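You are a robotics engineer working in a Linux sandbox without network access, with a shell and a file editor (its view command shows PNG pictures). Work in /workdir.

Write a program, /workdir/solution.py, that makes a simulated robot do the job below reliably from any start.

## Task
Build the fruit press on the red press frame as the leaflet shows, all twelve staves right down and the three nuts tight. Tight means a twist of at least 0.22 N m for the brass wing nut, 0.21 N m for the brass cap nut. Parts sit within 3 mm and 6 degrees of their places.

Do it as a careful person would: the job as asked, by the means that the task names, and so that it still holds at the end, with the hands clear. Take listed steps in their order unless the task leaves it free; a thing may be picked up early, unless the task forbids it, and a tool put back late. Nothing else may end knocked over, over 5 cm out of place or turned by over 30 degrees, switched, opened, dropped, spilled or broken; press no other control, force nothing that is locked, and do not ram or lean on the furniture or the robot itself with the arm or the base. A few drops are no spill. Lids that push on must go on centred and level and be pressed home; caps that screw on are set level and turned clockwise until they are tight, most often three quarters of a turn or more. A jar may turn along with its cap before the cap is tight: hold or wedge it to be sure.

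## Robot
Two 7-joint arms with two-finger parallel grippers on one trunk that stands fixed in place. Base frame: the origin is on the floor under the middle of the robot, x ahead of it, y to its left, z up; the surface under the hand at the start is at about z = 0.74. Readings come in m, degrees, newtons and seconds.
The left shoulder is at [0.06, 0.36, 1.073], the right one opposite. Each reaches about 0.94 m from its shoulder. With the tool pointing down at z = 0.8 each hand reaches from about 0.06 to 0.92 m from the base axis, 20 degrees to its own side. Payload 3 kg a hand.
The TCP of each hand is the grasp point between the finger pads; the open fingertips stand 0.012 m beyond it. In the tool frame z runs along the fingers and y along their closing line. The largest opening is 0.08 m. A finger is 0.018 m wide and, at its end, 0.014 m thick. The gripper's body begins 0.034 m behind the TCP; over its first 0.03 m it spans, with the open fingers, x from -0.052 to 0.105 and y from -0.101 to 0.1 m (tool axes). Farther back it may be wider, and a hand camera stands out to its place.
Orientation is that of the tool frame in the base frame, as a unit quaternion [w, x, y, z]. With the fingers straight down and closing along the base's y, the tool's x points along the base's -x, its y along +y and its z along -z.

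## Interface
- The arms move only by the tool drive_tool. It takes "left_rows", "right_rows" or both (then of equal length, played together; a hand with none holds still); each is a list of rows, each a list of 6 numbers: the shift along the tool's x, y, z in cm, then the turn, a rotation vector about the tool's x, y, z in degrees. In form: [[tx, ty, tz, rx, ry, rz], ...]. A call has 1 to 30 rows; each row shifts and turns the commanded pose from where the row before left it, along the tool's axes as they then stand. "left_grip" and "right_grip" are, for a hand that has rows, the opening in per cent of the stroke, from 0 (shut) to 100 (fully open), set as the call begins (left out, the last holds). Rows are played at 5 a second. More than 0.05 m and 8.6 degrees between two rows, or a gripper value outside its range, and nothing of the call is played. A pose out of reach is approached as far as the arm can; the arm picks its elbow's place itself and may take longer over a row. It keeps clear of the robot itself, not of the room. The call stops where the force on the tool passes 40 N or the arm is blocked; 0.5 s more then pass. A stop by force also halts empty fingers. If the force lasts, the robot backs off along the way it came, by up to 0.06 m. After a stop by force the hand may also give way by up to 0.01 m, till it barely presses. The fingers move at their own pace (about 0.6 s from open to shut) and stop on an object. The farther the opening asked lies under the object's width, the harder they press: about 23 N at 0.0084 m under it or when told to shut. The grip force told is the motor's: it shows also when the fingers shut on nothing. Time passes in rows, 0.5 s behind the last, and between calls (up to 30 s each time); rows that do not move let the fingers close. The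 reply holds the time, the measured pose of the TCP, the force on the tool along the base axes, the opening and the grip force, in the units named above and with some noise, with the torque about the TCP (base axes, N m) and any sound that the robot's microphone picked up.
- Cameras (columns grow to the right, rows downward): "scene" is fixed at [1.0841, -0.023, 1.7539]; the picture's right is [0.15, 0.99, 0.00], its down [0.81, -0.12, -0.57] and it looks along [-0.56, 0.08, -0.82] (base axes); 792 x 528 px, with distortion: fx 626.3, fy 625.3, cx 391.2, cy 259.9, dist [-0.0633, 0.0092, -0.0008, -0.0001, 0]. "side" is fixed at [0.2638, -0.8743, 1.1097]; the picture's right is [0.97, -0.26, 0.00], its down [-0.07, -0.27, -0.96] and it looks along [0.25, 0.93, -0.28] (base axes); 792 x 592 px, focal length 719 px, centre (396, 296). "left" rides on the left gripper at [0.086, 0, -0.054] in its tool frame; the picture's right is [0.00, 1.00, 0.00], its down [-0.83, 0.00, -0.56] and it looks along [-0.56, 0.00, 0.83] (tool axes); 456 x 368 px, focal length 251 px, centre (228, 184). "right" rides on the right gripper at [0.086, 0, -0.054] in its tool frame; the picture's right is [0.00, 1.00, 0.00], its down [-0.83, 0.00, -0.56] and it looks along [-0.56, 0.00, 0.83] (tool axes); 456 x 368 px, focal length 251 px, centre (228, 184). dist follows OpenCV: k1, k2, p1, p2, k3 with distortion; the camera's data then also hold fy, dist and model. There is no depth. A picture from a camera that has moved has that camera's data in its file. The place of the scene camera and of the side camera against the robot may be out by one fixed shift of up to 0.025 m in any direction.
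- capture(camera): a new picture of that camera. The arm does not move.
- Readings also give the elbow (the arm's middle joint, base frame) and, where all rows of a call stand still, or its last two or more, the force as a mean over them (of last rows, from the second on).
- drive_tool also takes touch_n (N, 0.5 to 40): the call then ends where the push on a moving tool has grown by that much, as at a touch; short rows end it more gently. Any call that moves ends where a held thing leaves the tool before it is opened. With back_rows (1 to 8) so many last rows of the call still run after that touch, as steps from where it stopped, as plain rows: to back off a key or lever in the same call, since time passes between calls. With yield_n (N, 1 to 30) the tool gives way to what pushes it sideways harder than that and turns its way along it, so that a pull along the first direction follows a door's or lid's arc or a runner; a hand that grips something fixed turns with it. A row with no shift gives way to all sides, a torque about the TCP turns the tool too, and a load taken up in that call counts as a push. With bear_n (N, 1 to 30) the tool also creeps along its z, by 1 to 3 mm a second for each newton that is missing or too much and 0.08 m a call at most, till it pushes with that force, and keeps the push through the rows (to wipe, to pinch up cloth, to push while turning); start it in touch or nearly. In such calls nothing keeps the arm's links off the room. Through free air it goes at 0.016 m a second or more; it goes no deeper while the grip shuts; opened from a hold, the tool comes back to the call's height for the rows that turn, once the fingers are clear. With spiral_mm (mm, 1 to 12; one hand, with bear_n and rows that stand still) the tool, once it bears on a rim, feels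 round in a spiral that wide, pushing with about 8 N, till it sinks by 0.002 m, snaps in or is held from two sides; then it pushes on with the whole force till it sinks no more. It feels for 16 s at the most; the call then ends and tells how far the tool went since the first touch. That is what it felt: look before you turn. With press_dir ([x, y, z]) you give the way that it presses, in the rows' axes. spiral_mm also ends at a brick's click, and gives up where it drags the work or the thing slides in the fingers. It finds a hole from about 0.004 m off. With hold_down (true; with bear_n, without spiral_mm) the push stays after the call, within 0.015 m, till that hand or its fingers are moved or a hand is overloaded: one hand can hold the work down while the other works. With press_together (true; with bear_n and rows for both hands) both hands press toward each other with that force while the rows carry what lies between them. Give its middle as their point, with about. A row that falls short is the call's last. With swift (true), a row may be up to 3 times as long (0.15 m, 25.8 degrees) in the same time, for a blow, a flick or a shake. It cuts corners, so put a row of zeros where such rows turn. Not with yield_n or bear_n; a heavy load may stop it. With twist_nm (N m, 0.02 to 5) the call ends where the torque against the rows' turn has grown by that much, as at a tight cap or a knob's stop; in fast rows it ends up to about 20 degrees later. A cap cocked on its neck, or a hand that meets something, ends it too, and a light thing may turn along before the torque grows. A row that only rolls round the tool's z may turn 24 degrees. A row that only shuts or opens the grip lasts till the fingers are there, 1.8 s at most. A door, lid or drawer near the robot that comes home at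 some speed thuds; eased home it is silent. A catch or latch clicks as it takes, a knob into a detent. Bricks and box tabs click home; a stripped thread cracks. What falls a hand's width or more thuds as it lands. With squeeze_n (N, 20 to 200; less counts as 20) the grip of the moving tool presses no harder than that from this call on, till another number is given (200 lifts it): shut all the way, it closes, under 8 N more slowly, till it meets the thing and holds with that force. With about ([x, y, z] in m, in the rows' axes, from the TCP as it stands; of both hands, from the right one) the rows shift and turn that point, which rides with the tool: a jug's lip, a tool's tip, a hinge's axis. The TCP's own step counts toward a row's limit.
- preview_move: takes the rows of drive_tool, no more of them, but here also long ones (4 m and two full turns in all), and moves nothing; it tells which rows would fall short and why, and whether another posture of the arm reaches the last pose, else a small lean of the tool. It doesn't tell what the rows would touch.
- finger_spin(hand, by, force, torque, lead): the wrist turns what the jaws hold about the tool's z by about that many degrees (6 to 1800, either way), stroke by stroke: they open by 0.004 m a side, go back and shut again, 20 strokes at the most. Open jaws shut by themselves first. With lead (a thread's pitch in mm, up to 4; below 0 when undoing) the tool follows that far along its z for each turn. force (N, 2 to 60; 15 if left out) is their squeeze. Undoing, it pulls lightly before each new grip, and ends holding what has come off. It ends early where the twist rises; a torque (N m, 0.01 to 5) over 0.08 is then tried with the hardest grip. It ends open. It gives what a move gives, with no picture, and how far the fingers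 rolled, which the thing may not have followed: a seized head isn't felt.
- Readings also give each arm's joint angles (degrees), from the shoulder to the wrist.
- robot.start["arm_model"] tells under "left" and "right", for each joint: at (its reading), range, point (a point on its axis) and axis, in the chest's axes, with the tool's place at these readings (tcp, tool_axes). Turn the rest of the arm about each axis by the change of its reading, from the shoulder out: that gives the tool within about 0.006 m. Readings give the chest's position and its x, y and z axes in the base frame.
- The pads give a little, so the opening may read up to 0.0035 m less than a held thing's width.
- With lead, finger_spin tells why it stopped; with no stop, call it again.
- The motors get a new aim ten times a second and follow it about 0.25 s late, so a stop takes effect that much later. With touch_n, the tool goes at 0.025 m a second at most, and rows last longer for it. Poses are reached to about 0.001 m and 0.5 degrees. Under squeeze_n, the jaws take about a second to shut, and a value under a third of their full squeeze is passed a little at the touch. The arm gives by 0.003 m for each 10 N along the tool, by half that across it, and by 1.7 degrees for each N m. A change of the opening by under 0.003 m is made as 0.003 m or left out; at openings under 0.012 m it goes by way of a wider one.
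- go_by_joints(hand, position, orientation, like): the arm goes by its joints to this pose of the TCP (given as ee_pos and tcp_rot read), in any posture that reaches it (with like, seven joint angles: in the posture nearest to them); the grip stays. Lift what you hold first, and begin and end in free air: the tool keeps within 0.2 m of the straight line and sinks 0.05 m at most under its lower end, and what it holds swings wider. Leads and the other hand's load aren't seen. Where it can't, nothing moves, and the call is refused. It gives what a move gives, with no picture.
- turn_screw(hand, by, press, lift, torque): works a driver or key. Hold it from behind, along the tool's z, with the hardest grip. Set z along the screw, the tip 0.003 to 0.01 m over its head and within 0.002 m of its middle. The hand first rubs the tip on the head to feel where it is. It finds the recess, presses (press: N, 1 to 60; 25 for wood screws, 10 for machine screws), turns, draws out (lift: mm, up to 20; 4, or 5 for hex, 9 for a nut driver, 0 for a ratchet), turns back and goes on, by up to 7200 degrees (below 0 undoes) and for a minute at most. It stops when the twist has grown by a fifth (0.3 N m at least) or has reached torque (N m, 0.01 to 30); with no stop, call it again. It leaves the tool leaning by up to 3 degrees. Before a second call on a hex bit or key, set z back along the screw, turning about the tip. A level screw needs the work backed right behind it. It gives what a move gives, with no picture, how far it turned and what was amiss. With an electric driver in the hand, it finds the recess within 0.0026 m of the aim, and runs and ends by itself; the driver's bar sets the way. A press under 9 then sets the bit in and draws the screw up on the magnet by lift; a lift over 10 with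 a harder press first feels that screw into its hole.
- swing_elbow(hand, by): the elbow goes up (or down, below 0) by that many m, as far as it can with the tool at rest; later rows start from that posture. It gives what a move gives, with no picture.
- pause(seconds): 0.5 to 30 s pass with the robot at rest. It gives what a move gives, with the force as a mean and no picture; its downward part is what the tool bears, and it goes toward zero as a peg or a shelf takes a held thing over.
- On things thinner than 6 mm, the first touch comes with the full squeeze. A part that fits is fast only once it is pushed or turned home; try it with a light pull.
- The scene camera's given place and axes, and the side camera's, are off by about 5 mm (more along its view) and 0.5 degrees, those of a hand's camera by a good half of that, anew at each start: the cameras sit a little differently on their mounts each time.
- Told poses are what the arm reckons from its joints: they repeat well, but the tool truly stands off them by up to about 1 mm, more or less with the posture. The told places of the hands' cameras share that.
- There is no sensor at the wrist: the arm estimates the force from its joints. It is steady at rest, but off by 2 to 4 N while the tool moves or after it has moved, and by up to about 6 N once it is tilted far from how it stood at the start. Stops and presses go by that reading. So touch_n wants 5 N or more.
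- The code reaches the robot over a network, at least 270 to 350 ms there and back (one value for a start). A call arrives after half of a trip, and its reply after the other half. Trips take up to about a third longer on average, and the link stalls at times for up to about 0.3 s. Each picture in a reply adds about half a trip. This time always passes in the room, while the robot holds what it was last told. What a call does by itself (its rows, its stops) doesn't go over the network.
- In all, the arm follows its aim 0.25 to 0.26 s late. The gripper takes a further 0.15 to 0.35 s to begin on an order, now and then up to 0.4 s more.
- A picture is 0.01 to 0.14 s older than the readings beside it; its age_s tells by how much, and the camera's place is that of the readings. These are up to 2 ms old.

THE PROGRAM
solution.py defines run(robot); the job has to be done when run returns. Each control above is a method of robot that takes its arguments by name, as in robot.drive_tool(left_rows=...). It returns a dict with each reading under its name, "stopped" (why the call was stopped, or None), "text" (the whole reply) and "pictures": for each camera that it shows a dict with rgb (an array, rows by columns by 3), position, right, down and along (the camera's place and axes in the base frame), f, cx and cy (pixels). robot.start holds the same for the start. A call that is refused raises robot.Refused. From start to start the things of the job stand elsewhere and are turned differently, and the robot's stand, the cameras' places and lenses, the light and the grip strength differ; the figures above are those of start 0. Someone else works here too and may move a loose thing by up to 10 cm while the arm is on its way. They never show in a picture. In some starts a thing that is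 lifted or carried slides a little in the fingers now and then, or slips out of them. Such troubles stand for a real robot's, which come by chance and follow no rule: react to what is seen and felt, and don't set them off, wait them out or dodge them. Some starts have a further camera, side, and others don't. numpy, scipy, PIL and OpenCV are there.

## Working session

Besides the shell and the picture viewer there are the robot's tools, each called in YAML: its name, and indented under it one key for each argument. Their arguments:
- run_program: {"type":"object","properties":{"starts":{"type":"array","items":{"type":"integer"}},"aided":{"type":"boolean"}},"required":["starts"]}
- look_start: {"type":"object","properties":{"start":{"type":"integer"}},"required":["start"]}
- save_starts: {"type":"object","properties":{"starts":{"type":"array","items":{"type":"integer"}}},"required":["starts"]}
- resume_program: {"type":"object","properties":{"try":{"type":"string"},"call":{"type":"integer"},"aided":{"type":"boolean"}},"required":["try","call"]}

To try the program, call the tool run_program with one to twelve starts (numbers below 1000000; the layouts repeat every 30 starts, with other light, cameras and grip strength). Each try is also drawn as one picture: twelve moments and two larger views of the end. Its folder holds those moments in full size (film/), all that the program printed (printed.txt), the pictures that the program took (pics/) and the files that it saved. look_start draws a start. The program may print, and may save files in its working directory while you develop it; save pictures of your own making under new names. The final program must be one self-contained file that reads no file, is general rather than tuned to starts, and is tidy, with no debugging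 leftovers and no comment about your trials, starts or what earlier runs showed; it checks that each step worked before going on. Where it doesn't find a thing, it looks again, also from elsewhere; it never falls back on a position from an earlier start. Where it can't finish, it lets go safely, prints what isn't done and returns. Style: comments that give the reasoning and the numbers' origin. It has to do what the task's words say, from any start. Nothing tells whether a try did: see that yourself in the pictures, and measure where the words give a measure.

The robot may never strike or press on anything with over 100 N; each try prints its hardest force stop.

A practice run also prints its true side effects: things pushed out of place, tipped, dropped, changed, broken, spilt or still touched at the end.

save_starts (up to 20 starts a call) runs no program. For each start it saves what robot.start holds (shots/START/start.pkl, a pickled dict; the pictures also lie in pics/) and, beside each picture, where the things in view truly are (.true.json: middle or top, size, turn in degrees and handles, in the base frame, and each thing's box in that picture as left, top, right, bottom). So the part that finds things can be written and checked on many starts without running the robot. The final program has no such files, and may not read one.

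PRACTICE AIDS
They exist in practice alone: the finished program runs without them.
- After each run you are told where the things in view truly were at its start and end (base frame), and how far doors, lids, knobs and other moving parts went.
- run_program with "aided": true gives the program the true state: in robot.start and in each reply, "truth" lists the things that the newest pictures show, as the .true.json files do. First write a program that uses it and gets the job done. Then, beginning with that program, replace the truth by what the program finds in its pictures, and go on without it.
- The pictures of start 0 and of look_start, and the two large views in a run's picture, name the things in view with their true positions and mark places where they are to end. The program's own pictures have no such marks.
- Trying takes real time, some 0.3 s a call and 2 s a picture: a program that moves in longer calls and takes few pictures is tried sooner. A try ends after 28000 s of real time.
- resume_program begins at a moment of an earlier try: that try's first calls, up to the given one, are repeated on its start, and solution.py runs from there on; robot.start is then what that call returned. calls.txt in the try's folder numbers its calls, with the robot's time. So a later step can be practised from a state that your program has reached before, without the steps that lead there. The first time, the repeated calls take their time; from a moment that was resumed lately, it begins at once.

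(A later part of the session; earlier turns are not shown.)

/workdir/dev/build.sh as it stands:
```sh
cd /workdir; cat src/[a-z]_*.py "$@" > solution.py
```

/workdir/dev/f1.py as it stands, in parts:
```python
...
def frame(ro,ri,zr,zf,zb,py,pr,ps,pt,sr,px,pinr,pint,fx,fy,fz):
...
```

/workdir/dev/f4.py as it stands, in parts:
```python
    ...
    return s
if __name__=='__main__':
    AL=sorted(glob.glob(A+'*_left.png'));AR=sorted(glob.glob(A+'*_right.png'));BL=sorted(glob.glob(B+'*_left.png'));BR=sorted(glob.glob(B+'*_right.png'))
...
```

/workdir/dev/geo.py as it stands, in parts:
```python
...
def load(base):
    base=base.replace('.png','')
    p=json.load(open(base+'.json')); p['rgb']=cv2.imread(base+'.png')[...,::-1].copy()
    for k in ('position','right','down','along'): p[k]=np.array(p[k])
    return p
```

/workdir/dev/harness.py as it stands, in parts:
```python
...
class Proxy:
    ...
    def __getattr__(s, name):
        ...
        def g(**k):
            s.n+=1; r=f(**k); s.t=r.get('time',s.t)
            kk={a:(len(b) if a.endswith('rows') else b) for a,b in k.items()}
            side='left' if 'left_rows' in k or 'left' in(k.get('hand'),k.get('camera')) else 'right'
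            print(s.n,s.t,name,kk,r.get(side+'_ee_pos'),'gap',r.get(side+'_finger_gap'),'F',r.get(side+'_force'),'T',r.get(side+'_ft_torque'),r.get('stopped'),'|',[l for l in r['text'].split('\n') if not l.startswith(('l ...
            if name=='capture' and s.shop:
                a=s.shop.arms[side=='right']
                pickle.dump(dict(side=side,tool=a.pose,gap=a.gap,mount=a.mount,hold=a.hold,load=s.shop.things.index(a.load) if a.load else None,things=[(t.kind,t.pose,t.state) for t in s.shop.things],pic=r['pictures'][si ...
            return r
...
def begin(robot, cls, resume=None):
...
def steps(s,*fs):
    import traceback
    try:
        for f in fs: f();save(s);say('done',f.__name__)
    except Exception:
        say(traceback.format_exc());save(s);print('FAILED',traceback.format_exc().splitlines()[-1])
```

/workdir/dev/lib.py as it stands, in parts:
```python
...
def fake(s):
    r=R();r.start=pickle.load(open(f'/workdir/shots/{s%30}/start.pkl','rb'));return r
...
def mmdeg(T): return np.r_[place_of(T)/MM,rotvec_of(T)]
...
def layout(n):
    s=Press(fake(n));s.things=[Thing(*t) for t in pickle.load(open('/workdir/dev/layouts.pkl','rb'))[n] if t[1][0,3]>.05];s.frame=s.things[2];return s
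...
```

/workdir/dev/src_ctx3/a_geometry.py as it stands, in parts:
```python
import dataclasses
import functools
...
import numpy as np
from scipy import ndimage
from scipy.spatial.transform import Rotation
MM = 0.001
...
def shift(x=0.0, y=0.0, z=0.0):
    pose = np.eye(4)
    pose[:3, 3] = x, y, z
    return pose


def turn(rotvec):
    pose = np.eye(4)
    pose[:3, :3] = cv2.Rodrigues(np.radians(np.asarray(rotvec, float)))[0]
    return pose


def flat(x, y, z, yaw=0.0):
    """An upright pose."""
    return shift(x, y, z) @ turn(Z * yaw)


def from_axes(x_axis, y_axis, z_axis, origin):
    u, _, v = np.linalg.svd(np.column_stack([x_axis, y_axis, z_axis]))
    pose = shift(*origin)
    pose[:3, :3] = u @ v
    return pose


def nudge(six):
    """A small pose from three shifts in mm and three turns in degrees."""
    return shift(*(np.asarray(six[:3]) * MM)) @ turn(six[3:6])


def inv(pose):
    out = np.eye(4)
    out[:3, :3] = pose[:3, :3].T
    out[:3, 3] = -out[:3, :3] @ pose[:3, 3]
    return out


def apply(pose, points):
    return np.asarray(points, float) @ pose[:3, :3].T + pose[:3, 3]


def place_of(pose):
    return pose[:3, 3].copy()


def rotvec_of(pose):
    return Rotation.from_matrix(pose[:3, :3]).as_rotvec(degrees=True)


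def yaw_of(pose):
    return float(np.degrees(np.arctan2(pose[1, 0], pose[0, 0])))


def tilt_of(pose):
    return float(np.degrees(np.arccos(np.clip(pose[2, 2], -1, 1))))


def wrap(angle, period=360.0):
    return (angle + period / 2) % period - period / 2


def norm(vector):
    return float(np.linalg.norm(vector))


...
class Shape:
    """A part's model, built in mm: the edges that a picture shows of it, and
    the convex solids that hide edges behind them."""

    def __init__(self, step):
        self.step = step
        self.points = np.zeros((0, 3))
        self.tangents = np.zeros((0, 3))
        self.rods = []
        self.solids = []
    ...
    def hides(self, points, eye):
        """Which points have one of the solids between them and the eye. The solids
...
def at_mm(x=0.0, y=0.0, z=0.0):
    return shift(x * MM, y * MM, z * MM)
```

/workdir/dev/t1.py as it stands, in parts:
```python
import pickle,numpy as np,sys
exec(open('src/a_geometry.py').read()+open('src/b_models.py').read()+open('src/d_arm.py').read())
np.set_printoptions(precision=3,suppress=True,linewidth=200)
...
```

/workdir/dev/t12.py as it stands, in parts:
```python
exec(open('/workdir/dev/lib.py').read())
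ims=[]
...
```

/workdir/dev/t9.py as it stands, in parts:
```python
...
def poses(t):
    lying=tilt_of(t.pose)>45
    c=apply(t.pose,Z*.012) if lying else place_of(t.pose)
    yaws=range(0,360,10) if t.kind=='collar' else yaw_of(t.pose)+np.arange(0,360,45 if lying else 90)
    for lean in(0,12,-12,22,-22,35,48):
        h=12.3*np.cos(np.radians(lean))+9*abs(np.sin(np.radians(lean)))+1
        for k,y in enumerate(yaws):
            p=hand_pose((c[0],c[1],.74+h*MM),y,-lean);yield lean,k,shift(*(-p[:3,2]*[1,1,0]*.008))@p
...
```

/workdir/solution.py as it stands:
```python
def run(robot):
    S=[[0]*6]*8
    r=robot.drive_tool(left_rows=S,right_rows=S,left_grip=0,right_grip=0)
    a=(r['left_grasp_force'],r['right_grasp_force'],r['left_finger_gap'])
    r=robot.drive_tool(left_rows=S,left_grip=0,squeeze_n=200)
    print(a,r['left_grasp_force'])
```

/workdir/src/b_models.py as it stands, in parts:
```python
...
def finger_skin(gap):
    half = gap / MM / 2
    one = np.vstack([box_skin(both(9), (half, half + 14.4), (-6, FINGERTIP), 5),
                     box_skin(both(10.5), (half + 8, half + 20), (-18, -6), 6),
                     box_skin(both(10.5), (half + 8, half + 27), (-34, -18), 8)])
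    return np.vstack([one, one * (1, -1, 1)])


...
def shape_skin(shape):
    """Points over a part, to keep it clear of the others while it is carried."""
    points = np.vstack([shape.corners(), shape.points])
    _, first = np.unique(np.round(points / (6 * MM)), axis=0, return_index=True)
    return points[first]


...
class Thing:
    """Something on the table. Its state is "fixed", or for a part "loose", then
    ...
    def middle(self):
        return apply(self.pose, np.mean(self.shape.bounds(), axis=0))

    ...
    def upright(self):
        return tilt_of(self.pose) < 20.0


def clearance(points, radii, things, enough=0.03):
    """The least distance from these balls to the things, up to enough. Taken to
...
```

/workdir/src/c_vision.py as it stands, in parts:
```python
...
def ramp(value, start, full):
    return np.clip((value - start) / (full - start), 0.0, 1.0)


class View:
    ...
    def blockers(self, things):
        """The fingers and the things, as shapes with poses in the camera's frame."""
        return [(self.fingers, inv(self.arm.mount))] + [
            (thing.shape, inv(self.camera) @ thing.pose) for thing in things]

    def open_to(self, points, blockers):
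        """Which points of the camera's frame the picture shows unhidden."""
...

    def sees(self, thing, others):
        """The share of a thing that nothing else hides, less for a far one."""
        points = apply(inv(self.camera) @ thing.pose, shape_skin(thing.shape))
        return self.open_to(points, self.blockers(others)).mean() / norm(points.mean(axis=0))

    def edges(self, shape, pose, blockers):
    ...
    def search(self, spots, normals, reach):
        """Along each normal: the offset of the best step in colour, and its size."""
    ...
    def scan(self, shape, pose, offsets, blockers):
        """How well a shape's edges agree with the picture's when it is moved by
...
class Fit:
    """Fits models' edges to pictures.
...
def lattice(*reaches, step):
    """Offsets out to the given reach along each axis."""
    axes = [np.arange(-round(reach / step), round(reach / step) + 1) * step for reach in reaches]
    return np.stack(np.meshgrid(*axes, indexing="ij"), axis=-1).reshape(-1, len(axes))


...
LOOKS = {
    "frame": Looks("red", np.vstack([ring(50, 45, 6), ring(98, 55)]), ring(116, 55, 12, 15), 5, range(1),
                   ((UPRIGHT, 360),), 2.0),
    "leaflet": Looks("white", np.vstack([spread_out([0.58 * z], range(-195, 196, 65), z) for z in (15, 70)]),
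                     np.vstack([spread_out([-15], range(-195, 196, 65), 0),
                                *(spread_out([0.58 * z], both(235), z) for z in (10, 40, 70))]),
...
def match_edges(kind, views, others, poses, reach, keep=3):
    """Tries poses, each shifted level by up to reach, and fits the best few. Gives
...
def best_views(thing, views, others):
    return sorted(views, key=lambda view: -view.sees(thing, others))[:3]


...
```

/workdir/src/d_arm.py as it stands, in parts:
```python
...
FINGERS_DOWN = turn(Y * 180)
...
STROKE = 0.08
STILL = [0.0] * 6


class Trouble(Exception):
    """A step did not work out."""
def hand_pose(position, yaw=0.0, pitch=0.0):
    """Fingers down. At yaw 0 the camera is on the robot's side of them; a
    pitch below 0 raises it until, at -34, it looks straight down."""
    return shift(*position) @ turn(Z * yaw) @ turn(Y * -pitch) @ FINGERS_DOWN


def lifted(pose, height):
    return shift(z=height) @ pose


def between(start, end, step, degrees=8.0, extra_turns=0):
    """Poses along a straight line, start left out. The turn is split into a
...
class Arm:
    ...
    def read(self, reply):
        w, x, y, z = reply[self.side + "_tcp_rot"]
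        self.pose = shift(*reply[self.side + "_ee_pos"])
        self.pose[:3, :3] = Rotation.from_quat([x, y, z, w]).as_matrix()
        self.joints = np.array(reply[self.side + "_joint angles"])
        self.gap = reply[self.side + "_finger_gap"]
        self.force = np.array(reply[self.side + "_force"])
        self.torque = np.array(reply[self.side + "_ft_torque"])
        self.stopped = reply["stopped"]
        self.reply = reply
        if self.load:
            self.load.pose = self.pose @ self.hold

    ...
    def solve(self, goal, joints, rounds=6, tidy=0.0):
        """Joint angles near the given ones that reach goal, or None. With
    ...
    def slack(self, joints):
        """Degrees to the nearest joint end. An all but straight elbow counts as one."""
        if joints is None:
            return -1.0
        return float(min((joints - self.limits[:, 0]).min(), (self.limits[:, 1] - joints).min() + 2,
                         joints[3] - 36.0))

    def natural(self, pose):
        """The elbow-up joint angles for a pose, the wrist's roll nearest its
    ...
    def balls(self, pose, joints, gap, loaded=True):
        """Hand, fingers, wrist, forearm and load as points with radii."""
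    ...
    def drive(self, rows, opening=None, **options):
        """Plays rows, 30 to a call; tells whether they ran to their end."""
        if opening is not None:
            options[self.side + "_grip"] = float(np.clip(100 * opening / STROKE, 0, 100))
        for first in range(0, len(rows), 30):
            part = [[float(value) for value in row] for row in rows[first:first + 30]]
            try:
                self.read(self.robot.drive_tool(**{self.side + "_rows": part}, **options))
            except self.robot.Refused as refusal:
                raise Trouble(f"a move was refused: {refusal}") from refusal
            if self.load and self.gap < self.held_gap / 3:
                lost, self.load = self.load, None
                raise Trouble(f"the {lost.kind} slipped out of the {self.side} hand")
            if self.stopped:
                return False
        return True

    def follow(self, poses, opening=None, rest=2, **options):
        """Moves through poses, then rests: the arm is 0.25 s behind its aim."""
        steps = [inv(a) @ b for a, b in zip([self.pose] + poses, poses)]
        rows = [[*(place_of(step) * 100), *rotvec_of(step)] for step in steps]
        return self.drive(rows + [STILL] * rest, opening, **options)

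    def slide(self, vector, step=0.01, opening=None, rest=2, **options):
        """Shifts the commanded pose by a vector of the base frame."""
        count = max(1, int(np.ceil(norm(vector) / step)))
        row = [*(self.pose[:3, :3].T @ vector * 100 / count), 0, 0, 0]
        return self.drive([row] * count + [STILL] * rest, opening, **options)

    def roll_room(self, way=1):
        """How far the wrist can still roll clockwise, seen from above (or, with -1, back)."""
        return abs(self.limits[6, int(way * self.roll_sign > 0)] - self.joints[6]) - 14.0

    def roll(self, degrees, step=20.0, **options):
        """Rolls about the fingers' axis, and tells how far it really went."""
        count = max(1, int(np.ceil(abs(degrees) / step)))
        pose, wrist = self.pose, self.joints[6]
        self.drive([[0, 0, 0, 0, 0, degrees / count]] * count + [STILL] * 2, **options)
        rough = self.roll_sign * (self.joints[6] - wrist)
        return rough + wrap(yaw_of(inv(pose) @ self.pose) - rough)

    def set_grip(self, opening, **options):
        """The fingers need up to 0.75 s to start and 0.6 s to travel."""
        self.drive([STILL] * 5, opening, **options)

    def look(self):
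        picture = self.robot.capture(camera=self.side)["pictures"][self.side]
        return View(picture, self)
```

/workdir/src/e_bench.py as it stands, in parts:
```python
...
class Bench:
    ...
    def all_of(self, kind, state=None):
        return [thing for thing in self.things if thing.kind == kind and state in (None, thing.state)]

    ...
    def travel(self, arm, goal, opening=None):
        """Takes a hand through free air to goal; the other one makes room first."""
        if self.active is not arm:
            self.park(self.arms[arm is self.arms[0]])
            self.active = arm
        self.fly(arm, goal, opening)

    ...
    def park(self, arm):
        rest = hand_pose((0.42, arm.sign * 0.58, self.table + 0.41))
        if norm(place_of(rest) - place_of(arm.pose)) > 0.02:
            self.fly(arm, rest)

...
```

```bash
cd /workdir; rm src/f_hands.py src/g_press.py; cat > src/f_grips.py <<'E'


# --------------------------------------------------------------------------
# Where each part belongs, and the ways to hold it.
# --------------------------------------------------------------------------

HOVER = 0.05    # from this far back, the hand's camera has a grip's place in its middle


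@dataclasses.dataclass
class Grip:
    """A way to hold a part: the tool's pose in the part's frame, the part's
    width there, the opening to come with, and a price (0 for the best way)."""
    pose: np.ndarray
    width: float
    opening: float
    price: float = 0.0
    slant: bool = False     # the hand comes in along its fingers, not from above
    rough: bool = False     # the part may turn as the fingers shut

    def back(self, tool):
        return -tool[:3, 2] if self.slant else Z

    def fits(self, gap):
        """The pads give by up to 3.5 mm."""
        return gap > 1.5 * MM if self.rough else -4 * MM < gap - self.width < 2 * MM


def grips_from_above(x, z, yaws, width, opening, about=0.0, price=0.0):
    """Grips at (x, 0, z) mm of a part, turned by about round its z. At yaw 0 the
    fingers close along y."""
    return [Grip(turn(Z * about) @ hand_pose((x * MM, 0, z * MM), yaw), width * MM, opening * MM, price)
            for yaw in yaws]


@dataclasses.dataclass
class Part:
    """A kind of part: its seats on the frame, the turn after which it sits the same,
    how far (mm) over its seat it first meets something, and its grips when upright."""
    seats: list
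    period: int
    entry: float
    grips: list


def on_posts(z):
    return [at_mm(0, side * POST_Y, z) for side in (1, -1)]


HEAD_SEAT = POST_SHOULDER - BAR_FOOT
PARTS = {
    # Held across the double wall of the top hoop, at one of the slots.
    "cage": Part([at_mm(z=TRAY_FLOOR) @ turn(Z * 90)], 180, PIN_TOP - TRAY_FLOOR,
                 [grip for k in range(12)
                  for grip in grips_from_above(SLOT_RADIUS, CAGE_TOP - 8, (90, -90), 15, 36, 15 + 30 * k)]),
    "stave": Part([turn(Z * (15 + 30 * k)) @ at_mm(SLOT_RADIUS, 0, TRAY_FLOOR) for k in range(12)], 180, CAGE_TOP,
                  grips_from_above(0, STAVE_LENGTH - 9, (90, -90), 10, 26)),
    # By the spindle's square, best closing along the bar: the camera then sees both holes.
    "head": Part([at_mm(z=HEAD_SEAT) @ turn(Z * 90)], 180, POST_TOP - POST_SHOULDER,
                 grips_from_above(0, SQUARE_FOOT + FINGERTIP, (90, -90), 10, 34)
                 + grips_from_above(0, SQUARE_FOOT + FINGERTIP, (0, 180), 10, 34, price=1.0)),
    # The small parts are held with the fingertips just over whatever they rest on.
    "collar": Part(on_posts(HEAD_SEAT + BAR_TOP), 15, POST_TOP - HEAD_SEAT - BAR_TOP,
                   grips_from_above(0, FINGERTIP + 1, range(0, 360, 15), 24, 36)),
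    "wing nut": Part(on_posts(HEAD_SEAT + BAR_TOP + COLLAR_TOP), 30, POST_TOP - HEAD_SEAT - BAR_TOP - COLLAR_TOP,
                     grips_from_above(0, FINGERTIP + 2, (0, 180), 17, 30)),
    # Across the hub's corners, between the arms.
    "handle": Part([at_mm(z=HEAD_SEAT + SQUARE_FOOT)], 90, SPINDLE_TOP - SQUARE_FOOT,
                   grips_from_above(0, FINGERTIP + 1, (45, 135, 225, 315), 39.6, 56)),
    "cap nut": Part([at_mm(z=HEAD_SEAT + SQUARE_FOOT + HANDLE_TOP)], 36, SPINDLE_TOP - SQUARE_FOOT - HANDLE_TOP,
                    grips_from_above(0, CAP_TOP - 3, range(0, 360, 36), 27.5, 42)),
}
SMALL = ("collar", "wing nut", "cap nut")


def finger_drop(lean):
    """How far (mm) the fingers' lowest corner is under the TCP."""
    return FINGERTIP * np.cos(np.radians(lean)) + 9 * abs(np.sin(np.radians(lean)))


def grip_on_wing_tips(lean, camera):
    """For a wing nut on its side, whose y is up. The hand leans toward the nut's
    top, with its camera on that side (1) or on the other one (-1)."""
    cos, sin = np.cos(np.radians(lean)), np.sin(np.radians(lean))
    along, ahead = -(cos * Y + sin * Z), camera * (cos * Z - sin * Y)
    back = (finger_drop(lean) + 1.5 - HUB_RADIUS) / cos
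    pose = from_axes(ahead, np.cross(along, ahead), along, (WING_TIP_Z * Z - back * along) * MM)
    return Grip(pose, 2 * WING_TIP_X * MM, 0.054)


# At the table the hand can lean 20 degrees toward its camera and 48 away from it.
# Swung from one to the other, it raises a lying wing nut by 68 degrees. Let go on
# its foot's rim, the nut drops the last 22 by itself: it would tip back from 42.
RAISING_GRIPS = [grip_on_wing_tips(20, 1), grip_on_wing_tips(48, -1)]
NEARLY_STANDING = at_mm(z=HUB_RADIUS * np.sin(np.radians(22))) @ turn(X * 22)


def proper_grips(thing):
    """The grips that get a part further toward its seat."""
    if thing.upright:
        return PARTS[thing.kind].grips
    return RAISING_GRIPS if thing.kind == "wing nut" else []


@functools.cache
def rough_grips(kind, upright):
    """Every other way, aslant or by the pads' corners, to get a small part out of
    a tight place: those where the pads meet its widest spot squarely."""
    if kind not in SMALL:
        return []
    rest = next(pose for pose, _ in LOOKS[kind].rests if (tilt_of(pose) < 20) == upright)
    outline, grips = apply(rest, SHAPES[kind].points) / MM, []
    for yaw, lean, rise, ahead in itertools.product(range(0, 360, 10), (0, -10, 10, -20, 20, 34, 48), (1, 5, 12),
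                                                    (0, -4, 4, -8, 8, -12, 12, -17, 17)):
        tool = turn(Z * yaw) @ hand_pose((ahead * MM, 0, (finger_drop(lean) + rise) * MM), 0, -lean)
        x, y, z = apply(inv(tool), outline * MM).T / MM
        depth = np.minimum(8.7 - np.abs(x), np.minimum(11.0 - z, z + 5.5))      # inside the pads' outline
        near = depth > -3
        if not near.any():
            continue
        ends = [near & (y > y[near].max() - 0.25), near & (y < y[near].min() + 0.25)]
        margin, width = min(depth[end].max() for end in ends), np.ptp(y[near])
        skew = max(max(values[a].min() - values[b].max() for a, b in (ends, ends[::-1])) for values in (x, z))
        if margin > 1.2 and skew < 0.25 * width and width > 3:
            pose = inv(rest) @ tool @ at_mm(y=(y.min() + y.max()) / 2)
            price = float(0.3 + 0.8 * ramp(margin, 4, 1) + abs(lean) / 200 + ramp(skew, 0, 0.5 * width))
            grips += [Grip(pose, width * MM, (np.ptp(y) + 6) * MM, price + 0.1 * slant, slant, True)
                      for slant in ((False, True) if lean > 10 else (False,))]
    return grips
E
cat > src/g_hands.py <<'E'


# --------------------------------------------------------------------------
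# Taking a part up, setting it down and fitting it in.
# --------------------------------------------------------------------------

DEAR = 1.0      # a grip of this price comes within 3 mm of something, or near a joint's end


@dataclasses.dataclass
class Plan:
    arm: Arm
    grip: Grip
    goal: np.ndarray
    first: float        # the price of taking the part
    total: float        # and of putting it at its goal as well


class Hands(Bench):
    def __init__(self, robot):
        super().__init__(robot)
        self.missed = []        # the tool's poses in grips that failed

    # ---- planning

    def price(self, arm, pose, gap, things, back=Z):
        """What a pose of the hand costs, come to along back and from high above: 0
        if it is easy, 1 or so near a joint's end or an obstacle, or infinite."""
        skin = apply(pose, np.vstack([arm.skin, finger_skin(round(gap, 3))]))
        if skin[:, 2].min() < self.table + 0.5 * MM or clearance(skin, 0 * skin[:, 0], things, MM) < 0.5 * MM:
            return np.inf
        joints = arm.natural(pose)
        if joints is None or arm.natural(lifted(pose, 0.1)) is None:
            return np.inf
        points, radii = arm.balls(pose, joints, gap, False)
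        room = 0.008
        for far, high in ((0, 0), (0.012, 0), (0.03, 0), *((HOVER, high) for high in np.arange(0, 0.2, 0.04))):
            room = clearance(points + far * back + high * Z, radii, things, room)
            if room < 0.5 * MM:
                return np.inf
        across = ramp(arm.sign * (self.frame.pose[1, 3] - pose[1, 3]), 0.05, 0.35)
        tried = sum(norm(place_of(pose) - place_of(other)) < 0.02 and norm(rotvec_of(inv(pose) @ other)) < 20
                    for other in self.missed)
        return float(ramp(arm.slack(joints), 25, 6) + 0.6 * across + 2 * ramp(room, 0.008, 0.0) ** 2 + 0.6 * tried
                     + (0.2 * abs(joints[6] - arm.limits[6].mean()) + 0.4 * abs(joints[4])) / 180)

    def picks(self, thing, grips, things):
        """Yields (price, arm, grip) for the ways to take a thing, the cheap ones first.
        Dear grips are only worked out when the cheaper ones are used up."""
        waiting = []
        for grip in sorted(grips, key=lambda grip: grip.price):
            while waiting and waiting[0][0] < grip.price + 0.3:
                yield waiting.pop(0)
            tool = thing.pose @ grip.pose
            for arm in self.arms:
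                price = grip.price + self.price(arm, tool, grip.opening, things, grip.back(tool))
                if price < np.inf:
                    waiting.append((price + 0.15 * (arm is not self.active), arm, grip))
            waiting.sort(key=lambda pick: pick[0])
        yield from waiting

    def effort(self, thing, things):
        """The price of taking a thing from among these things, in whatever way."""
        grips = proper_grips(thing) + rough_grips(thing.kind, thing.upright)
        return next(self.picks(thing, grips, things), [np.inf])[0]

    def plan(self, thing, grips, goals):
        """A cheap choice of arm, grip and goal, or None."""
        things, known, best = self.others(thing), {}, None
        for first, arm, grip in self.picks(thing, grips, things):
            if best and (first > best.total or len(known) > 120):
                break
            for goal in goals:
                tool = goal @ grip.pose
                key = arm.side, tuple(np.round(tool, 3).ravel())
                if key not in known:
                    known[key] = self.price(arm, tool, grip.width + 0.01, things)
                if first + known[key] < (best.total if best else np.inf):
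                    best = Plan(arm, grip, goal, first, first + known[key])
        return best

    def free_spots(self, thing):
        """Bare places beyond the racks, two on each side whose arm can reach the
        thing's seat from there. The table's edge is 0.26 m before the frame."""
        spots = []
        for arm in self.arms:
            if arm.natural(hand_pose(place_of(thing.seat) + 0.08 * Z)) is not None:
                places = [apply(self.frame.pose, (x, arm.sign * y, 0))
                          for x in np.arange(-0.17, 0.14, 0.05) for y in (0.33, 0.38, 0.43, 0.48)]
                room = [clearance(np.array([place + 0.02 * Z]), np.zeros(1), self.things, 0.11) for place in places]
                order = sorted(range(len(places)), key=lambda k: 0.2 * abs(places[k][0] - 0.47)
                               + 0.2 * abs(places[k][1] - arm.sign * 0.3) - room[k])
                spots += [places[k] for k in order[:2] if room[k] > 0.05]
        return spots

    def plan_setting_out(self, thing):
        """A plan that puts a small part on a bare place, where it is easily taken
        again; a lying wing nut is raised on the way if it can be."""
        spots = [flat(*spot, yaw) for spot in self.free_spots(thing) for yaw in range(0, 360, 45)]
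        plans = [] if thing.upright else [self.plan(thing, proper_grips(thing), [spot @ NEARLY_STANDING for spot in spots])]
        if not any(plan and plan.first < DEAR for plan in plans):
            goals = [spot @ shift(*-thing.middle[:2], -self.table) @ thing.pose for spot in spots]
            goals = [goal for goal in goals if thing.upright or next(
                self.picks(Thing(thing.kind, goal), proper_grips(thing), self.others(thing)), [np.inf])[0] < 0.6 * DEAR]
            plans.append(self.plan(thing, rough_grips(thing.kind, thing.upright), goals))
        return min(filter(None, plans), key=lambda plan: plan.first, default=None)

    # ---- taking

    def take(self, thing):
        """Gets a part into a hand, held so that it can go to its seat; gives the plan."""
        part = PARTS[thing.kind]
        goals = [thing.seat @ turn(Z * yaw) for yaw in range(0, 360, part.period)]
        for _ in range(8):
            plan = self.plan(thing, part.grips, goals) if thing.upright else None
            if thing.kind in SMALL and not (plan and plan.first < DEAR):
                detour = self.plan_setting_out(thing)
                if detour and not (plan and plan.first < detour.first + 0.3):
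                    self.set_out(thing, detour)
                    continue
            if plan is None:
                raise Trouble(f"no hand can take the {thing.kind} to its seat")
            if self.pick(thing, plan):
                return plan
        raise Trouble(f"the {thing.kind} could not be got ready")

    def pick(self, thing, plan):
        """Looks from close by, then grips and lifts; False if the thing is not where
        the plan had it, so that a new plan is needed."""
        arm, grip = plan.arm, plan.grip
        planned = thing.pose @ grip.pose
        say('pick', thing.kind, arm.side, f'{plan.first:.2f}/{plan.total:.2f} rough {grip.rough} slant {grip.slant} lean {180 - tilt_of(planned):.0f} yaw {yaw_of(planned @ FINGERS_DOWN):.0f} -> {yaw_of(plan.goal @ grip.pose @ FINGERS_DOWN):.0f}')  #DEV
        self.travel(arm, shift(*grip.back(planned) * HOVER) @ planned, grip.opening)
        view = arm.look()
        if view.share(thing, self.others(thing)) > 0.3 and not self.spot(thing, [view], 0.15):
            self.search(thing)
            return False
        tool = thing.pose @ grip.pose
        moved = inv(planned) @ tool
        if (norm(place_of(moved)) > 0.006 or norm(rotvec_of(moved)) > 8
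                or self.price(arm, tool, grip.opening, self.others(thing), grip.back(tool)) > plan.first + DEAR):
            return False
        self.grasp(arm, thing, grip)
        return True

    def grasp(self, arm, thing, grip):
        tool = thing.pose @ grip.pose
        back = grip.back(tool)
        arm.follow(between(arm.pose, shift(*back * 0.03) @ tool, 0.01, 4.0), rest=1)
        arm.follow(between(arm.pose, tool, 0.005), touch_n=TOUCH)
        miss = place_of(inv(arm.pose) @ tool)
        if norm(miss) < 0.002:
            arm.set_grip(0.0)
            say('grasp', miss / MM, 'gap', arm.gap, arm.force, arm.reply[arm.side + '_grasp_force'])  #DEV
            if grip.fits(arm.gap):
                # The shutting fingers have centred the part between them.
                arm.load, arm.hold, arm.held_gap = thing, shift(miss[0], 0, miss[2]) @ inv(grip.pose), arm.gap
                thing.home = thing.pose
                arm.slide(back * (HOVER if grip.slant else 0.03), 0.012, rest=0)
                return
            arm.set_grip(grip.opening)
        say('missed', miss / MM, arm.force, arm.stopped)  #DEV
        self.missed.append(tool)
        arm.slide(back * HOVER, 0.012)
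        raise Trouble(f"the {thing.kind} could not be gripped")

    def check_hold(self, arm, view):
        """Measures how the load sits in the fingers, and tells how far that has
        changed. It can slide along the pads and turn between them, but hardly
        move in other ways."""
        thing, camera, fingers = arm.load, inv(arm.mount), view.blockers([])

        def fitted(hold):
            fit = Fit([(view, thing.shape, lambda x: camera @ nudge(x) @ hold, fingers)],
                      (2.0, 0.7, 0.7, 1.5, 3.0, 2.0), (6, 4, 3, 2, 1.5))
            return fit.match, nudge(fit.x) @ hold

        match, hold = fitted(arm.hold)
        first = match  #DEV
        if match < 0.65:
            offsets, tried = lattice(0.012, 0, 0.015, step=0.7 * MM), []
            for pitch in range(-30, 31, 3):
                turned = turn(Y * pitch) @ arm.hold
                total, count = view.scan(thing.shape, camera @ turned, offsets @ camera[:3, :3].T, fingers)
                tried.append((total.max() / (count + 10), shift(*offsets[total.argmax()]) @ turned))
            for _, start in sorted(tried, key=lambda item: -item[0])[:3]:
                other = fitted(start)
                if other[0] > match + 0.05:
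                    match, hold = other
        change = hold @ inv(arm.hold)
        say('hold', thing.kind, mmdeg(change), f'match {first:.2f} {match:.2f} gap {arm.gap}')  #DEV
        arm.hold, thing.pose = hold, arm.pose @ hold
        return norm(place_of(change)) + norm(rotvec_of(change)) * MM

    # ---- putting down

    def release(self, arm, clearance_each_side=0.006):
        arm.load = None
        arm.set_grip(arm.gap + 2 * clearance_each_side)
        arm.slide(HOVER * Z, 0.015)

    def set_down(self, arm, goal):
        """Lets the load go at a pose on the table or in a rack."""
        thing, tool = arm.load, goal @ inv(arm.hold)
        self.travel(arm, lifted(tool, 0.035))
        arm.follow(between(arm.pose, lifted(tool, 0.5 * MM), 0.005), touch_n=TOUCH)
        say('set down', mmdeg(inv(tool) @ arm.pose)[:3], arm.force, arm.stopped)  #DEV
        if arm.pose[2, 3] - tool[2, 3] > 0.007:
            raise Trouble(f"something is in the way of the {thing.kind}")
        self.release(arm, 0.009)

    def set_out(self, thing, plan):
        if self.pick(thing, plan):
            self.set_down(plan.arm, plan.goal)
            thing.pose = plan.goal if plan.grip.rough else plan.goal @ inv(NEARLY_STANDING)
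            if not self.spot(thing, [plan.arm.look()], 0.08):
                self.search(thing)

    # ---- fitting in

    def aim(self, view, thing):
        """Where the thing's seat is in the picture that also shows the thing: the
        errors of camera and arm are then the same for both, and drop out."""
        guide = {"cage": self.frame, "head": self.frame, "stave": self.all_of("cage")[0]}.get(thing.kind)
        hiding = self.others(guide)
        if guide is None:
            guide = Thing("stud", lifted(thing.seat, PARTS[thing.kind].entry * MM))
            hiding = [other for other in hiding if other.kind not in ("frame", "head")]
        fit = Fit([(view, guide.shape, lambda x: inv(view.camera) @ at_mm(*x) @ guide.pose, view.blockers(hiding))],
                  (1.5, 1.5, 0.4))
        say('aim', fit.x, fit.doubt, round(fit.match, 2), fit.count)  #DEV
        return at_mm(*fit.x[:2]) if fit.match > 0.4 and fit.count > 15 else np.eye(4)

    def lower(self, arm, goal):
        """Lowers the load till it bears on something; tells how far over goal that is."""
        arm.slide(-(arm.load.pose[2, 3] - goal[2, 3] + 0.005) * Z, 0.005, touch_n=TOUCH)
        say('lowered', mmdeg(inv(goal) @ arm.load.pose), arm.force, arm.stopped and arm.stopped[:30])  #DEV
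        return arm.load.pose[2, 3] - goal[2, 3]

    def fit_in(self, arm, goal, proud=0.0):
        """Brings the load over goal and lowers it till it stands proud of that by
        no more than given. Gives the goal as the arm has found it."""
        thing = arm.load
        entry = PARTS[thing.kind].entry * MM
        for _ in range(5):
            # From 25 mm over the entry the camera sees in under the load.
            self.travel(arm, lifted(goal @ inv(arm.hold), entry + 0.025))
            view = arm.look()
            if self.check_hold(arm, view) > 0.008:
                continue
            found = self.aim(view, thing) @ goal
            arm.follow(between(arm.pose, lifted(found @ inv(arm.hold), entry + 0.005), 0.006, 2.0))
            short = self.lower(arm, lifted(found, proud))
            if short > 0.0025:
                arm.drive([STILL] * 3, bear_n=8, spiral_mm=3)
                say('spiral', mmdeg(inv(found) @ thing.pose), arm.stopped, arm.reply['text'][-200:])  #DEV
                short = self.lower(arm, lifted(found, proud))
            if abs(short) < 0.0025:
                return found
            arm.slide((found[2, 3] + entry + 0.025 - thing.pose[2, 3]) * Z, 0.008)
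        raise Trouble(f"the {thing.kind} does not go into its place")

    def let_go(self):
        """After trouble: a loose load goes back where it came from, or failing that
        straight down, and the hand rises clear."""
        arm = self.active
        if arm is None:
            return
        if arm.load and arm.load.state == "loose":
            thing = arm.load
            try:
                self.set_down(arm, thing.home)
                thing.pose = thing.home
            except Trouble:
                if arm.load:
                    arm.slide((self.table - thing.pose[2, 3]) * Z, 0.005, touch_n=TOUCH)
        self.release(arm)
E
cat > src/h_press.py <<'E'


# --------------------------------------------------------------------------
# The leaflet's steps.
# --------------------------------------------------------------------------

# All three threads have a lead of 1.25 mm, and a nut takes hold 7.7 mm over its seat.
LEAD, NUT_RISE = 1.25 * MM / 360, 7.7 * MM
SEATING = NUT_RISE / LEAD       # degrees from there to the seat
TIGHT = {"wing nut": 0.22, "cap nut": 0.21}
TWIST_NOISE = 0.09              # N m: the arm's estimate scatters by this from move to move


class Press(Hands):
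    def build(self):
        self.attempt(self.survey)
        self.give_seats()
        for later, kinds in ((("cage", "stave"), ("cage", "stave")),
                             (("head",), ("head", "collar", "wing nut", "handle", "cap nut"))):
            self.attempt(self.clear_away, later)
            for kind in kinds:
                for thing in self.all_of(kind):
                    self.attempt(self.screw_on if kind in TIGHT else self.put_in, thing)

    def attempt(self, step, *arguments):
        """Does a step; after trouble it lets go, looks round and begins the step anew."""
        for tries_left in range(4, -1, -1):
            try:
                step(*arguments)
                save(self)  #DEV
                return
            except Trouble as trouble:
                print(f"{trouble}.")
                say('TROUBLE', str(trouble)[:200])  #DEV
                if not tries_left:
                    raise
            with contextlib.suppress(Trouble):
                self.let_go()
                if self.frame:
                    self.review()

    def give_seats(self):
        """Like parts share out their seats so that the ways are short."""
        for kind, part in PARTS.items():
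            things, seats = self.all_of(kind), [self.frame.pose @ seat for seat in part.seats]
            ways = [[norm(place_of(seat) - thing.middle) ** 2 for seat in seats] for thing in things]
            for k, seat in zip(*optimize.linear_sum_assignment(ways)):
                things[k].seat = seats[seat]

    def clear_away(self, kinds):
        """Sets out the small parts that will be hard to get at once these kinds are built in."""
        for thing in [thing for kind in SMALL for thing in self.all_of(kind, "loose")]:
            for _ in range(4):
                later = self.effort(thing, [Thing(other.kind, other.seat) if other.kind in kinds else other
                                            for other in self.others(thing)])
                plan = later > DEAR and self.effort(thing, self.others(thing)) < later - 0.2 and self.plan_setting_out(thing)
                say('clear?', thing.kind, f'later {later:.2f}', plan and round(plan.first, 2))  #DEV
                if not plan:
                    break
                self.set_out(thing, plan)

    def inspect(self, arm, thing, poses, state):
        """Looks whether a thing that was let go is at one of the poses, within the
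        3 mm that the job allows; if not, it counts as loose again."""
        view, others = arm.look(), self.others(thing)
        seen = match_edges(thing.kind, [view], others, poses, 0.004, 2)
        off = norm(place_of(seen.pose) - place_of(poses[0]))
        say('inspect', thing.kind, mmdeg(inv(poses[0]) @ seen.pose), f'e{seen.edges:.2f} c{seen.colour:.2f}')  #DEV
        if seen.rating < RATING_FOUND or off > 0.003:
            thing.state = "loose"
            raise Trouble(f"the {thing.kind} is not in its place")
        thing.pose, thing.state = flat(*place_of(poses[0]), yaw_of(seen.pose)), state

    def put_in(self, thing):
        plan = self.take(thing)
        self.fit_in(plan.arm, plan.goal)
        self.release(plan.arm)
        self.inspect(plan.arm, thing, [plan.goal], "built in")

    # ---- the nuts

    def screw_on(self, nut):
        if nut.state == "loose":
            self.start_nut(nut)
        self.tighten(nut)

    def start_nut(self, nut):
        """Sets a nut on its stud and turns it under light pressure till it holds."""
        plan = self.take(nut)
        arm, goal = plan.arm, plan.goal
        for _ in range(3):
            # The wrist winds back beforehand, so that the first stroke is a long one.
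            self.travel(arm, lifted(goal @ inv(arm.hold), PARTS[nut.kind].entry * MM + 0.025))
            goal = goal @ turn(Z * -arm.roll(10 - arm.roll_room(-1)))
            seat = self.fit_in(arm, goal, NUT_RISE)
            turned = arm.roll(min(235.0, arm.roll_room()), 8.5, bear_n=5)
            # A light pull: a nut that has taken hold keeps the hand from rising.
            low = arm.pose[2, 3]
            arm.slide(0.007 * Z, 0.001, touch_n=7)
            risen = arm.pose[2, 3] - low
            say('started', nut.kind, f'turned {turned:.0f} z {(low - seat[2, 3] + arm.hold[2, 3] * -1) / MM:.2f} risen {risen / MM:.2f}', arm.force, arm.stopped and arm.stopped[:40])  #DEV
            if arm.stopped and risen < 0.004:
                nut.state, nut.seat, nut.turned, nut.twists = "started", seat, turned, []
                self.release(arm, 0.02)
                return
        raise Trouble(f"the {nut.kind} does not take its thread")

    def nut_pose(self, nut, yaw):
        return flat(*place_of(nut.seat), yaw) @ shift(z=max(0.0, NUT_RISE - nut.turned * LEAD))

    def grip_nut(self, arm, nut):
        """Shuts the fingers on a nut, with the TCP put back on the stud's axis first."""
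        grip = PARTS[nut.kind].grips[0]
        nut.pose = self.nut_pose(nut, yaw_of(arm.pose @ FINGERS_DOWN))
        arm.follow(between(arm.pose, nut.pose @ grip.pose, 0.005), touch_n=TOUCH if arm.pose[2, 3] > nut.pose[2, 3] + 0.03 else None)
        arm.set_grip(0.0)
        if not grip.fits(arm.gap):
            raise Trouble(f"the {nut.kind} could not be gripped on its stud")

    def tighten(self, nut):
        """Runs a nut down in long strokes, then in short steps till the twist is
        surely over what is asked."""
        arm, grip = self.active, PARTS[nut.kind].grips[0]
        period, wide = (180, 0.056) if nut.kind == "wing nut" else (36, 0.04)
        self.travel(arm, lifted(self.nut_pose(nut, yaw_of(arm.pose @ FINGERS_DOWN)) @ grip.pose, HOVER), wide)
        yaws = yaw_of(arm.pose @ FINGERS_DOWN) + np.arange(-period / 2, period / 2, 9)
        self.inspect(arm, nut, [self.nut_pose(nut, yaw) for yaw in yaws], "started")
        arm.roll(-wrap(yaw_of(nut.pose) - yaw_of(arm.pose @ FINGERS_DOWN), period))
        self.grip_nut(arm, nut)
        while not self.is_tight(nut):
            if nut.turned > SEATING + 500:
                raise Trouble(f"the {nut.kind} does not get tight")
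            if arm.roll_room() < 10:
                arm.set_grip(wide)
                arm.roll(-(arm.roll_room(-1) // period) * period, 24.0)
                self.grip_nut(arm, nut)
            far = SEATING - 220 - nut.turned
            early = bool(nut.twists) and nut.twists[-1][1] > 0.45
            nut.turned += arm.roll(10.0 if far < 10 or early else min(far, arm.roll_room()), twist_nm=0.6)
            nut.twists.append((nut.turned, arm.torque[2]))
            say(f'turn {nut.turned:.0f} T {arm.torque[2]:.2f} F', arm.force, arm.gap, arm.stopped and arm.stopped[:30])  #DEV
            if abs(nut.turned - SEATING + 220) < 5: save(self)  #DEV
        self.release(arm, 0.012)
        yaws = yaw_of(arm.pose @ FINGERS_DOWN) + np.arange(-period / 2, period / 2, 9)
        self.inspect(arm, nut, [self.nut_pose(nut, yaw) for yaw in yaws], "built in")

    def is_tight(self, nut):
        """Whether the last readings of the twist, less those of the nut running
        free, are over the mark by three times their scatter."""
        free = [twist for turned, twist in nut.twists[:-1] if turned < SEATING - 100]
        last = [twist for _, twist in nut.twists[::-1][:16]]
        return len(free) > 2 and any(
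            np.mean(last[:count]) - np.mean(free) - 3 * TWIST_NOISE * np.sqrt(1 / count + 1 / len(free)) > TIGHT[nut.kind]
            for count in range(1, len(last) + 1))


def run(robot):
    press = Press(robot)
    press = begin(robot, Press)  #DEV
    try:
        press.build()
    except Trouble:
        with contextlib.suppress(Trouble):
            press.let_go()
    for arm in press.arms:
        with contextlib.suppress(Trouble):
            press.park(arm)
    left = [thing.kind for thing in press.things if thing.state in ("loose", "started")]
    if left or len(press.all_of("cap nut", "built in")) < 1:
        print("Not done:", ", ".join(left) or "the whole press")
    else:
        print("The press is built.")
E
python - <<'E'
p='src/a_geometry.py';s=open(p).read()
s=s.replace("import dataclasses","import contextlib\nimport dataclasses").replace("from scipy import ndimage","from scipy import ndimage, optimize");open(p,'w').write(s)
p='src/d_arm.py';s=open(p).read()
s=s.replace("STILL = [0.0] * 6\n","STILL = [0.0] * 6\nTOUCH = 10      # N: the force reading wanders by up to 4 N while the arm moves\n")
s=s.replace('''        for first in range(0, len(rows), 30):''','''        options = {name: value for name, value in options.items() if value is not None}
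        for first in range(0, len(rows), 30):''')
open(p,'w').write(s)
p='src/c_vision.py';s=open(p).read()
s=s.replace('''    def sees(self, thing, others):
        """The share of a thing that nothing else hides, less for a far one."""
        points = apply(inv(self.camera) @ thing.pose, shape_skin(thing.shape))
        return self.open_to(points, self.blockers(others)).mean() / norm(points.mean(axis=0))
''','''    def share(self, thing, others):
        """The share of a thing that is in the picture and that nothing else hides."""
        points = apply(inv(self.camera) @ thing.pose, shape_skin(thing.shape))
        return self.open_to(points, self.blockers(others)).mean()
''')
s=s.replace("key=lambda view: -view.sees(thing, others))[:3]","key=lambda view: -view.share(thing, others) / norm(place_of(view.camera) - thing.middle))[:3]")
open(p,'w').write(s)
E
cat > dev/dry.py <<'E'
"""dry.py layouts...: kinematic dry run of the planning (no vision, no contact)"""
exec(open('/workdir/dev/lib.py').read())
LOG=[]
def say(*a): LOG.append(' '.join(map(str,a)))
def save(s): pass
class Fake:
    class Refused(Exception): pass
    def __init__(s,n): s.start=dict(fake(n).start); s.t=0
    def drive_tool(s,**k):
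        side='left' if 'left_rows' in k else 'right';a=s.shop.arms[side=='right'];r=dict(a.reply);pose,q=a.pose,a.joints;r['stopped']=None
        for w in k[side+'_rows']:
            assert norm(w[:3])<=5 and (norm(w[3:])<=8.6 or (norm(w[:5])==0 and abs(w[5])<=24)),w
            pose=pose@shift(*np.array(w[:3])/100)@turn(w[3:]);q2=a.solve(pose,q,10,.1)
            if q2 is None or a.slack(q2)<0: LOG.append(f'!! joint end {side} {q2} {place_of(pose)}')
            q=q if q2 is None else q2;s.t+=.2
            if 'touch_n' not in k and norm(w)>0:
                O=[t for t in s.shop.others(a.load) if t is not s.shop.target]
                c=[(clearance(*a.balls(pose,q,a.gap,False),[t],.001),t.kind) for t in O]
                if min(c)[0]<0: LOG.append(f'!! hits {min(c)} {side} {place_of(pose)}')
        s.t+=.85
        x,y,z,w=Rotation.from_matrix(pose[:3,:3]).as_quat();r[side+'_tcp_rot']=[w,x,y,z];r[side+'_ee_pos']=place_of(pose);r[side+'_joint angles']=q
        if side+'_grip' in k: r[side+'_finger_gap']=k[side+'_grip']*.0008 or s.shop.width
        return r
class V:
    def share(s,*a): return 1
Arm.look=lambda s:V()
class Dry(Press):
    target=None
    def survey(s): pass
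    def review(s): pass
    def spot(s,*a): return True
    def check_hold(s,*a): return 0
    def aim(s,*a): return np.eye(4)
    def grasp(s,arm,t,g): s.width=g.width;s.target=t;Press.grasp(s,arm,t,g)
    def lower(s,arm,goal): arm.slide(-(arm.load.pose[2,3]-goal[2,3])*Z,touch_n=10);return 0
    def inspect(s,arm,t,poses,state): t.pose,t.state=poses[0],state
    def screw_on(s,t): s.put_in(t)
    def attempt(s,f,*a):
        try: f(*a)
        except Trouble as e:
            LOG.append(f'!! TROUBLE {e} {a and hasattr(a[0],"pose") and (a[0].middle-place_of(s.frame.pose))*1000}')
            for arm in s.arms: arm.load=None
            if hasattr(a[0],'pose'): a[0].pose=a[0].seat;a[0].state='built in'
if __name__=='__main__':
  for n in map(int,sys.argv[1:]):
    LOG.clear();t0=time.time();r=Fake(n);s=r.shop=Dry(r);s.things=layout(n).things;s.frame=s.things[2]
    for t in s.things:
        if t.kind=='leaflet': t.state='fixed'
    s.build()
    picks=[l for l in LOG if l.startswith('pick')]
    print(n,f'cpu {time.time()-t0:.0f} sim {r.t:.0f} picks {len(picks)}',*[ '|'.join(l.split()[1:2]+[w for w in l.split() if '/' in w]+l.split('lean')[1].split()[:1]+['R']*('rough True' in l)+['S']*('slant True' in l)) for l in picks if 'rough True' in l or float(l.split('/')[0].split()[-1])>.8 or float(l.split('/')[1].split()[0])>2.6],*list(dict.fromkeys(l for l in LOG if l.startswith('!!')))[:4],flush=True)
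    open(f'/tmp/dry{n}.txt','w').write('\n'.join(LOG))
E
python dev/dry.py 0 & python dev/dry.py 20; wait
```

```text
0 cpu 97 sim 652 picks 24 collar|0.61/0.71|10|R wing|0.32/0.34|0|R
20 cpu 184 sim 677 picks 25 collar|1.51/1.57|48|R|S stave|0.95/0.99|0 wing|0.71/0.73|0|R wing|0.50/0.52|0|R
```

```bash
cd /workdir; python -m cProfile -s cumtime dev/dry.py 10 | head -40 | cut -c1-130; sh dev/build.sh dev/harness.py; python -c "import ast;ast.parse(open('solution.py').read())"
```

```text
         642761 function calls (624247 primitive calls) in 0.989 seconds

   Ordered by: cumulative time

   ncalls  tottime  percall  cumtime  percall filename:lineno(function)
       72    0.005    0.000    2.225    0.031 __init__.py:1(<module>)
    539/1    0.010    0.000    0.995    0.995 {built-in method builtins.exec}
        1    0.000    0.000    0.995    0.995 dry.py:1(<module>)
    647/7    0.004    0.000    0.886    0.127 <frozen importlib._bootstrap>:1349(_find_and_load)
    645/7    0.003    0.000    0.885    0.126 <frozen importlib._bootstrap>:1304(_find_and_load_unlocked)
    618/7    0.002    0.000    0.884    0.126 <frozen importlib._bootstrap>:911(_load_unlocked)
    505/7    0.002    0.000    0.884    0.126 <frozen importlib._bootstrap_external>:1017(exec_module)
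  1523/14    0.002    0.000    0.880    0.063 <frozen importlib._bootstrap>:480(_call_with_frames_removed)
        1    0.000    0.000    0.874    0.874 a_geometry.py:1(<module>)
   524/31    0.001    0.000    0.786    0.025 <frozen importlib._bootstrap>:1398(_handle_fromlist)
    29/24    0.000    0.000    0.722    0.030 __init__.py:71(import_module)
    29/24    0.000    0.000    0.722    0.030 <frozen importlib._bootstrap>:1383(_gcd_import)
8365/5704    0.003    0.000    0.672    0.000 {built-in method builtins.hasattr}
      7/2    0.000    0.000    0.671    0.335 __init__.py:129(__getattr__)
   511/82    0.001    0.000    0.577    0.007 {built-in method builtins.__import__}
        2    0.000    0.000    0.451    0.226 _support_alternative_backends.py:1(<module>)
      505    0.007    0.000    0.263    0.001 <frozen importlib._bootstrap_external>:1090(get_code)
        1    0.000    0.000    0.223    0.223 _ndimage_api.py:1(<module>)
  618/609    0.001    0.000    0.222    0.000 <frozen importlib._bootstrap>:806(module_from_spec)
        1    0.000    0.000    0.208    0.208 _interpolation.py:1(<module>)
    91/88    0.000    0.000    0.207    0.002 <frozen importlib._bootstrap_external>:1315(create_module)
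    91/88    0.202    0.002    0.206    0.002 {built-in method _imp.create_dynamic}
        1    0.000    0.000    0.206    0.206 _array_api.py:1(<module>)
       10    0.000    0.000    0.167    0.017 __init__.py:707(__getattr__)
     1000    0.004    0.000    0.161    0.000 <frozen importlib._bootstrap_external>:1211(get_data)
        1    0.000    0.000    0.132    0.132 _orthogonal.py:1(<module>)
     1000    0.131    0.000    0.131    0.000 {method 'read' of '_io.BufferedReader' objects}
    91/71    0.000    0.000    0.112    0.002 <frozen importlib._bootstrap_external>:1323(exec_module)
    91/71    0.021    0.000    0.112    0.002 {built-in method _imp.exec_dynamic}
      505    0.018    0.000    0.082    0.000 <frozen importlib._bootstrap_external>:779(_compile_bytecode)
      112    0.000    0.000    0.078    0.001 _docscrape.py:579(__init__)
      112    0.001    0.000    0.068    0.001 _docscrape.py:140(__init__)
        1    0.000    0.000    0.066    0.066 _shgo.py:1(<module>)
        2    0.000    0.000    0.063    0.032 __config__.py:1(<module>)
      505    0.063    0.000    0.063    0.000 {built-in method marshal.loads}
```

run_program:
  starts: [100]

```text
start 100: the program ran to its end; ended at 1039 s after 419 calls; force stops 1, the hardest at 40 N; side effects: none; picture: runs/021_start100/film.png
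truly, at the start (base frame, m): black hoop cage middle [0.544, 0.38, 0.784], turned 71.0 degrees; beech stave middle [0.36, 0.215, 0.804], turned -90.0 degrees; beech stave middle [0.406, 0.215, 0.804], turned -90.0 degrees; beech stave middle [0.452, 0.215, 0.804], turned -90.0 degrees; beech stave middle [0.498, 0.215, 0.804], turned -90.0 degrees; beech stave middle [0.544, 0.215, 0.804], turned -90.0 degrees; beech stave middle [0.59, 0.215, 0.804], turned -90.0 degrees; beech stave middle [0.36, -0.215, 0.804], turned -90.0 degrees; beech stave middle [0.406, -0.215, 0.804], turned -90.0 degrees; beech stave middle [0.452, -0.215, 0.804], turned -90.0 degrees; beech stave middle [0.498, -0.215, 0.804], turned -90.0 degrees; beech stave middle [0.544, -0.215, 0.804], turned -90.0 degrees; beech stave middle [0.59, -0.215, 0.804], turned -90.0 degrees; press head middle [0.409, -0.314, 0.812], turned -3.0 degrees; steel collar middle [0.352, 0.077, 0.744], turned 64.0 degrees; steel collar middle [0.29, 0.236, 0.744], turned -179.0 degrees
truly, at the end (base frame, m): black hoop cage middle [0.5, -0.001, 0.829], turned 90.0 degrees; beech stave middle [0.436, 0.017, 0.845], turned -105.0 degrees; beech stave middle [0.453, 0.046, 0.845], turned -135.0 degrees; beech stave middle [0.483, 0.063, 0.845], turned -165.0 degrees; beech stave middle [0.517, 0.063, 0.845], turned -15.0 degrees; beech stave middle [0.547, 0.046, 0.845], turned -45.0 degrees; beech stave middle [0.564, 0.016, 0.845], turned -75.0 degrees; beech stave middle [0.436, -0.018, 0.845], turned -75.0 degrees; beech stave middle [0.453, -0.047, 0.845], turned -45.0 degrees; beech stave middle [0.483, -0.064, 0.845], turned -15.0 degrees; beech stave middle [0.517, -0.065, 0.845], turned -165.0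 degrees; beech stave middle [0.546, -0.048, 0.845], turned -135.0 degrees; beech stave middle [0.564, -0.017, 0.845], turned -105.0 degrees; press head middle [0.499, -0.001, 0.954], turned 90.0 degrees; steel collar middle [0.5, -0.125, 0.944], turned 5.0 degrees; steel collar middle [0.5, 0.124, 0.944], turned 160.0 degrees
the stave does not go into its place.
the wing nut could not be gripped.
the wing nut could not be gripped.
the wing nut could not be gripped.
the wing nut could not be gripped.
the wing nut could not be gripped.
Not done: handle, cap nut, wing nut, wing nut
```

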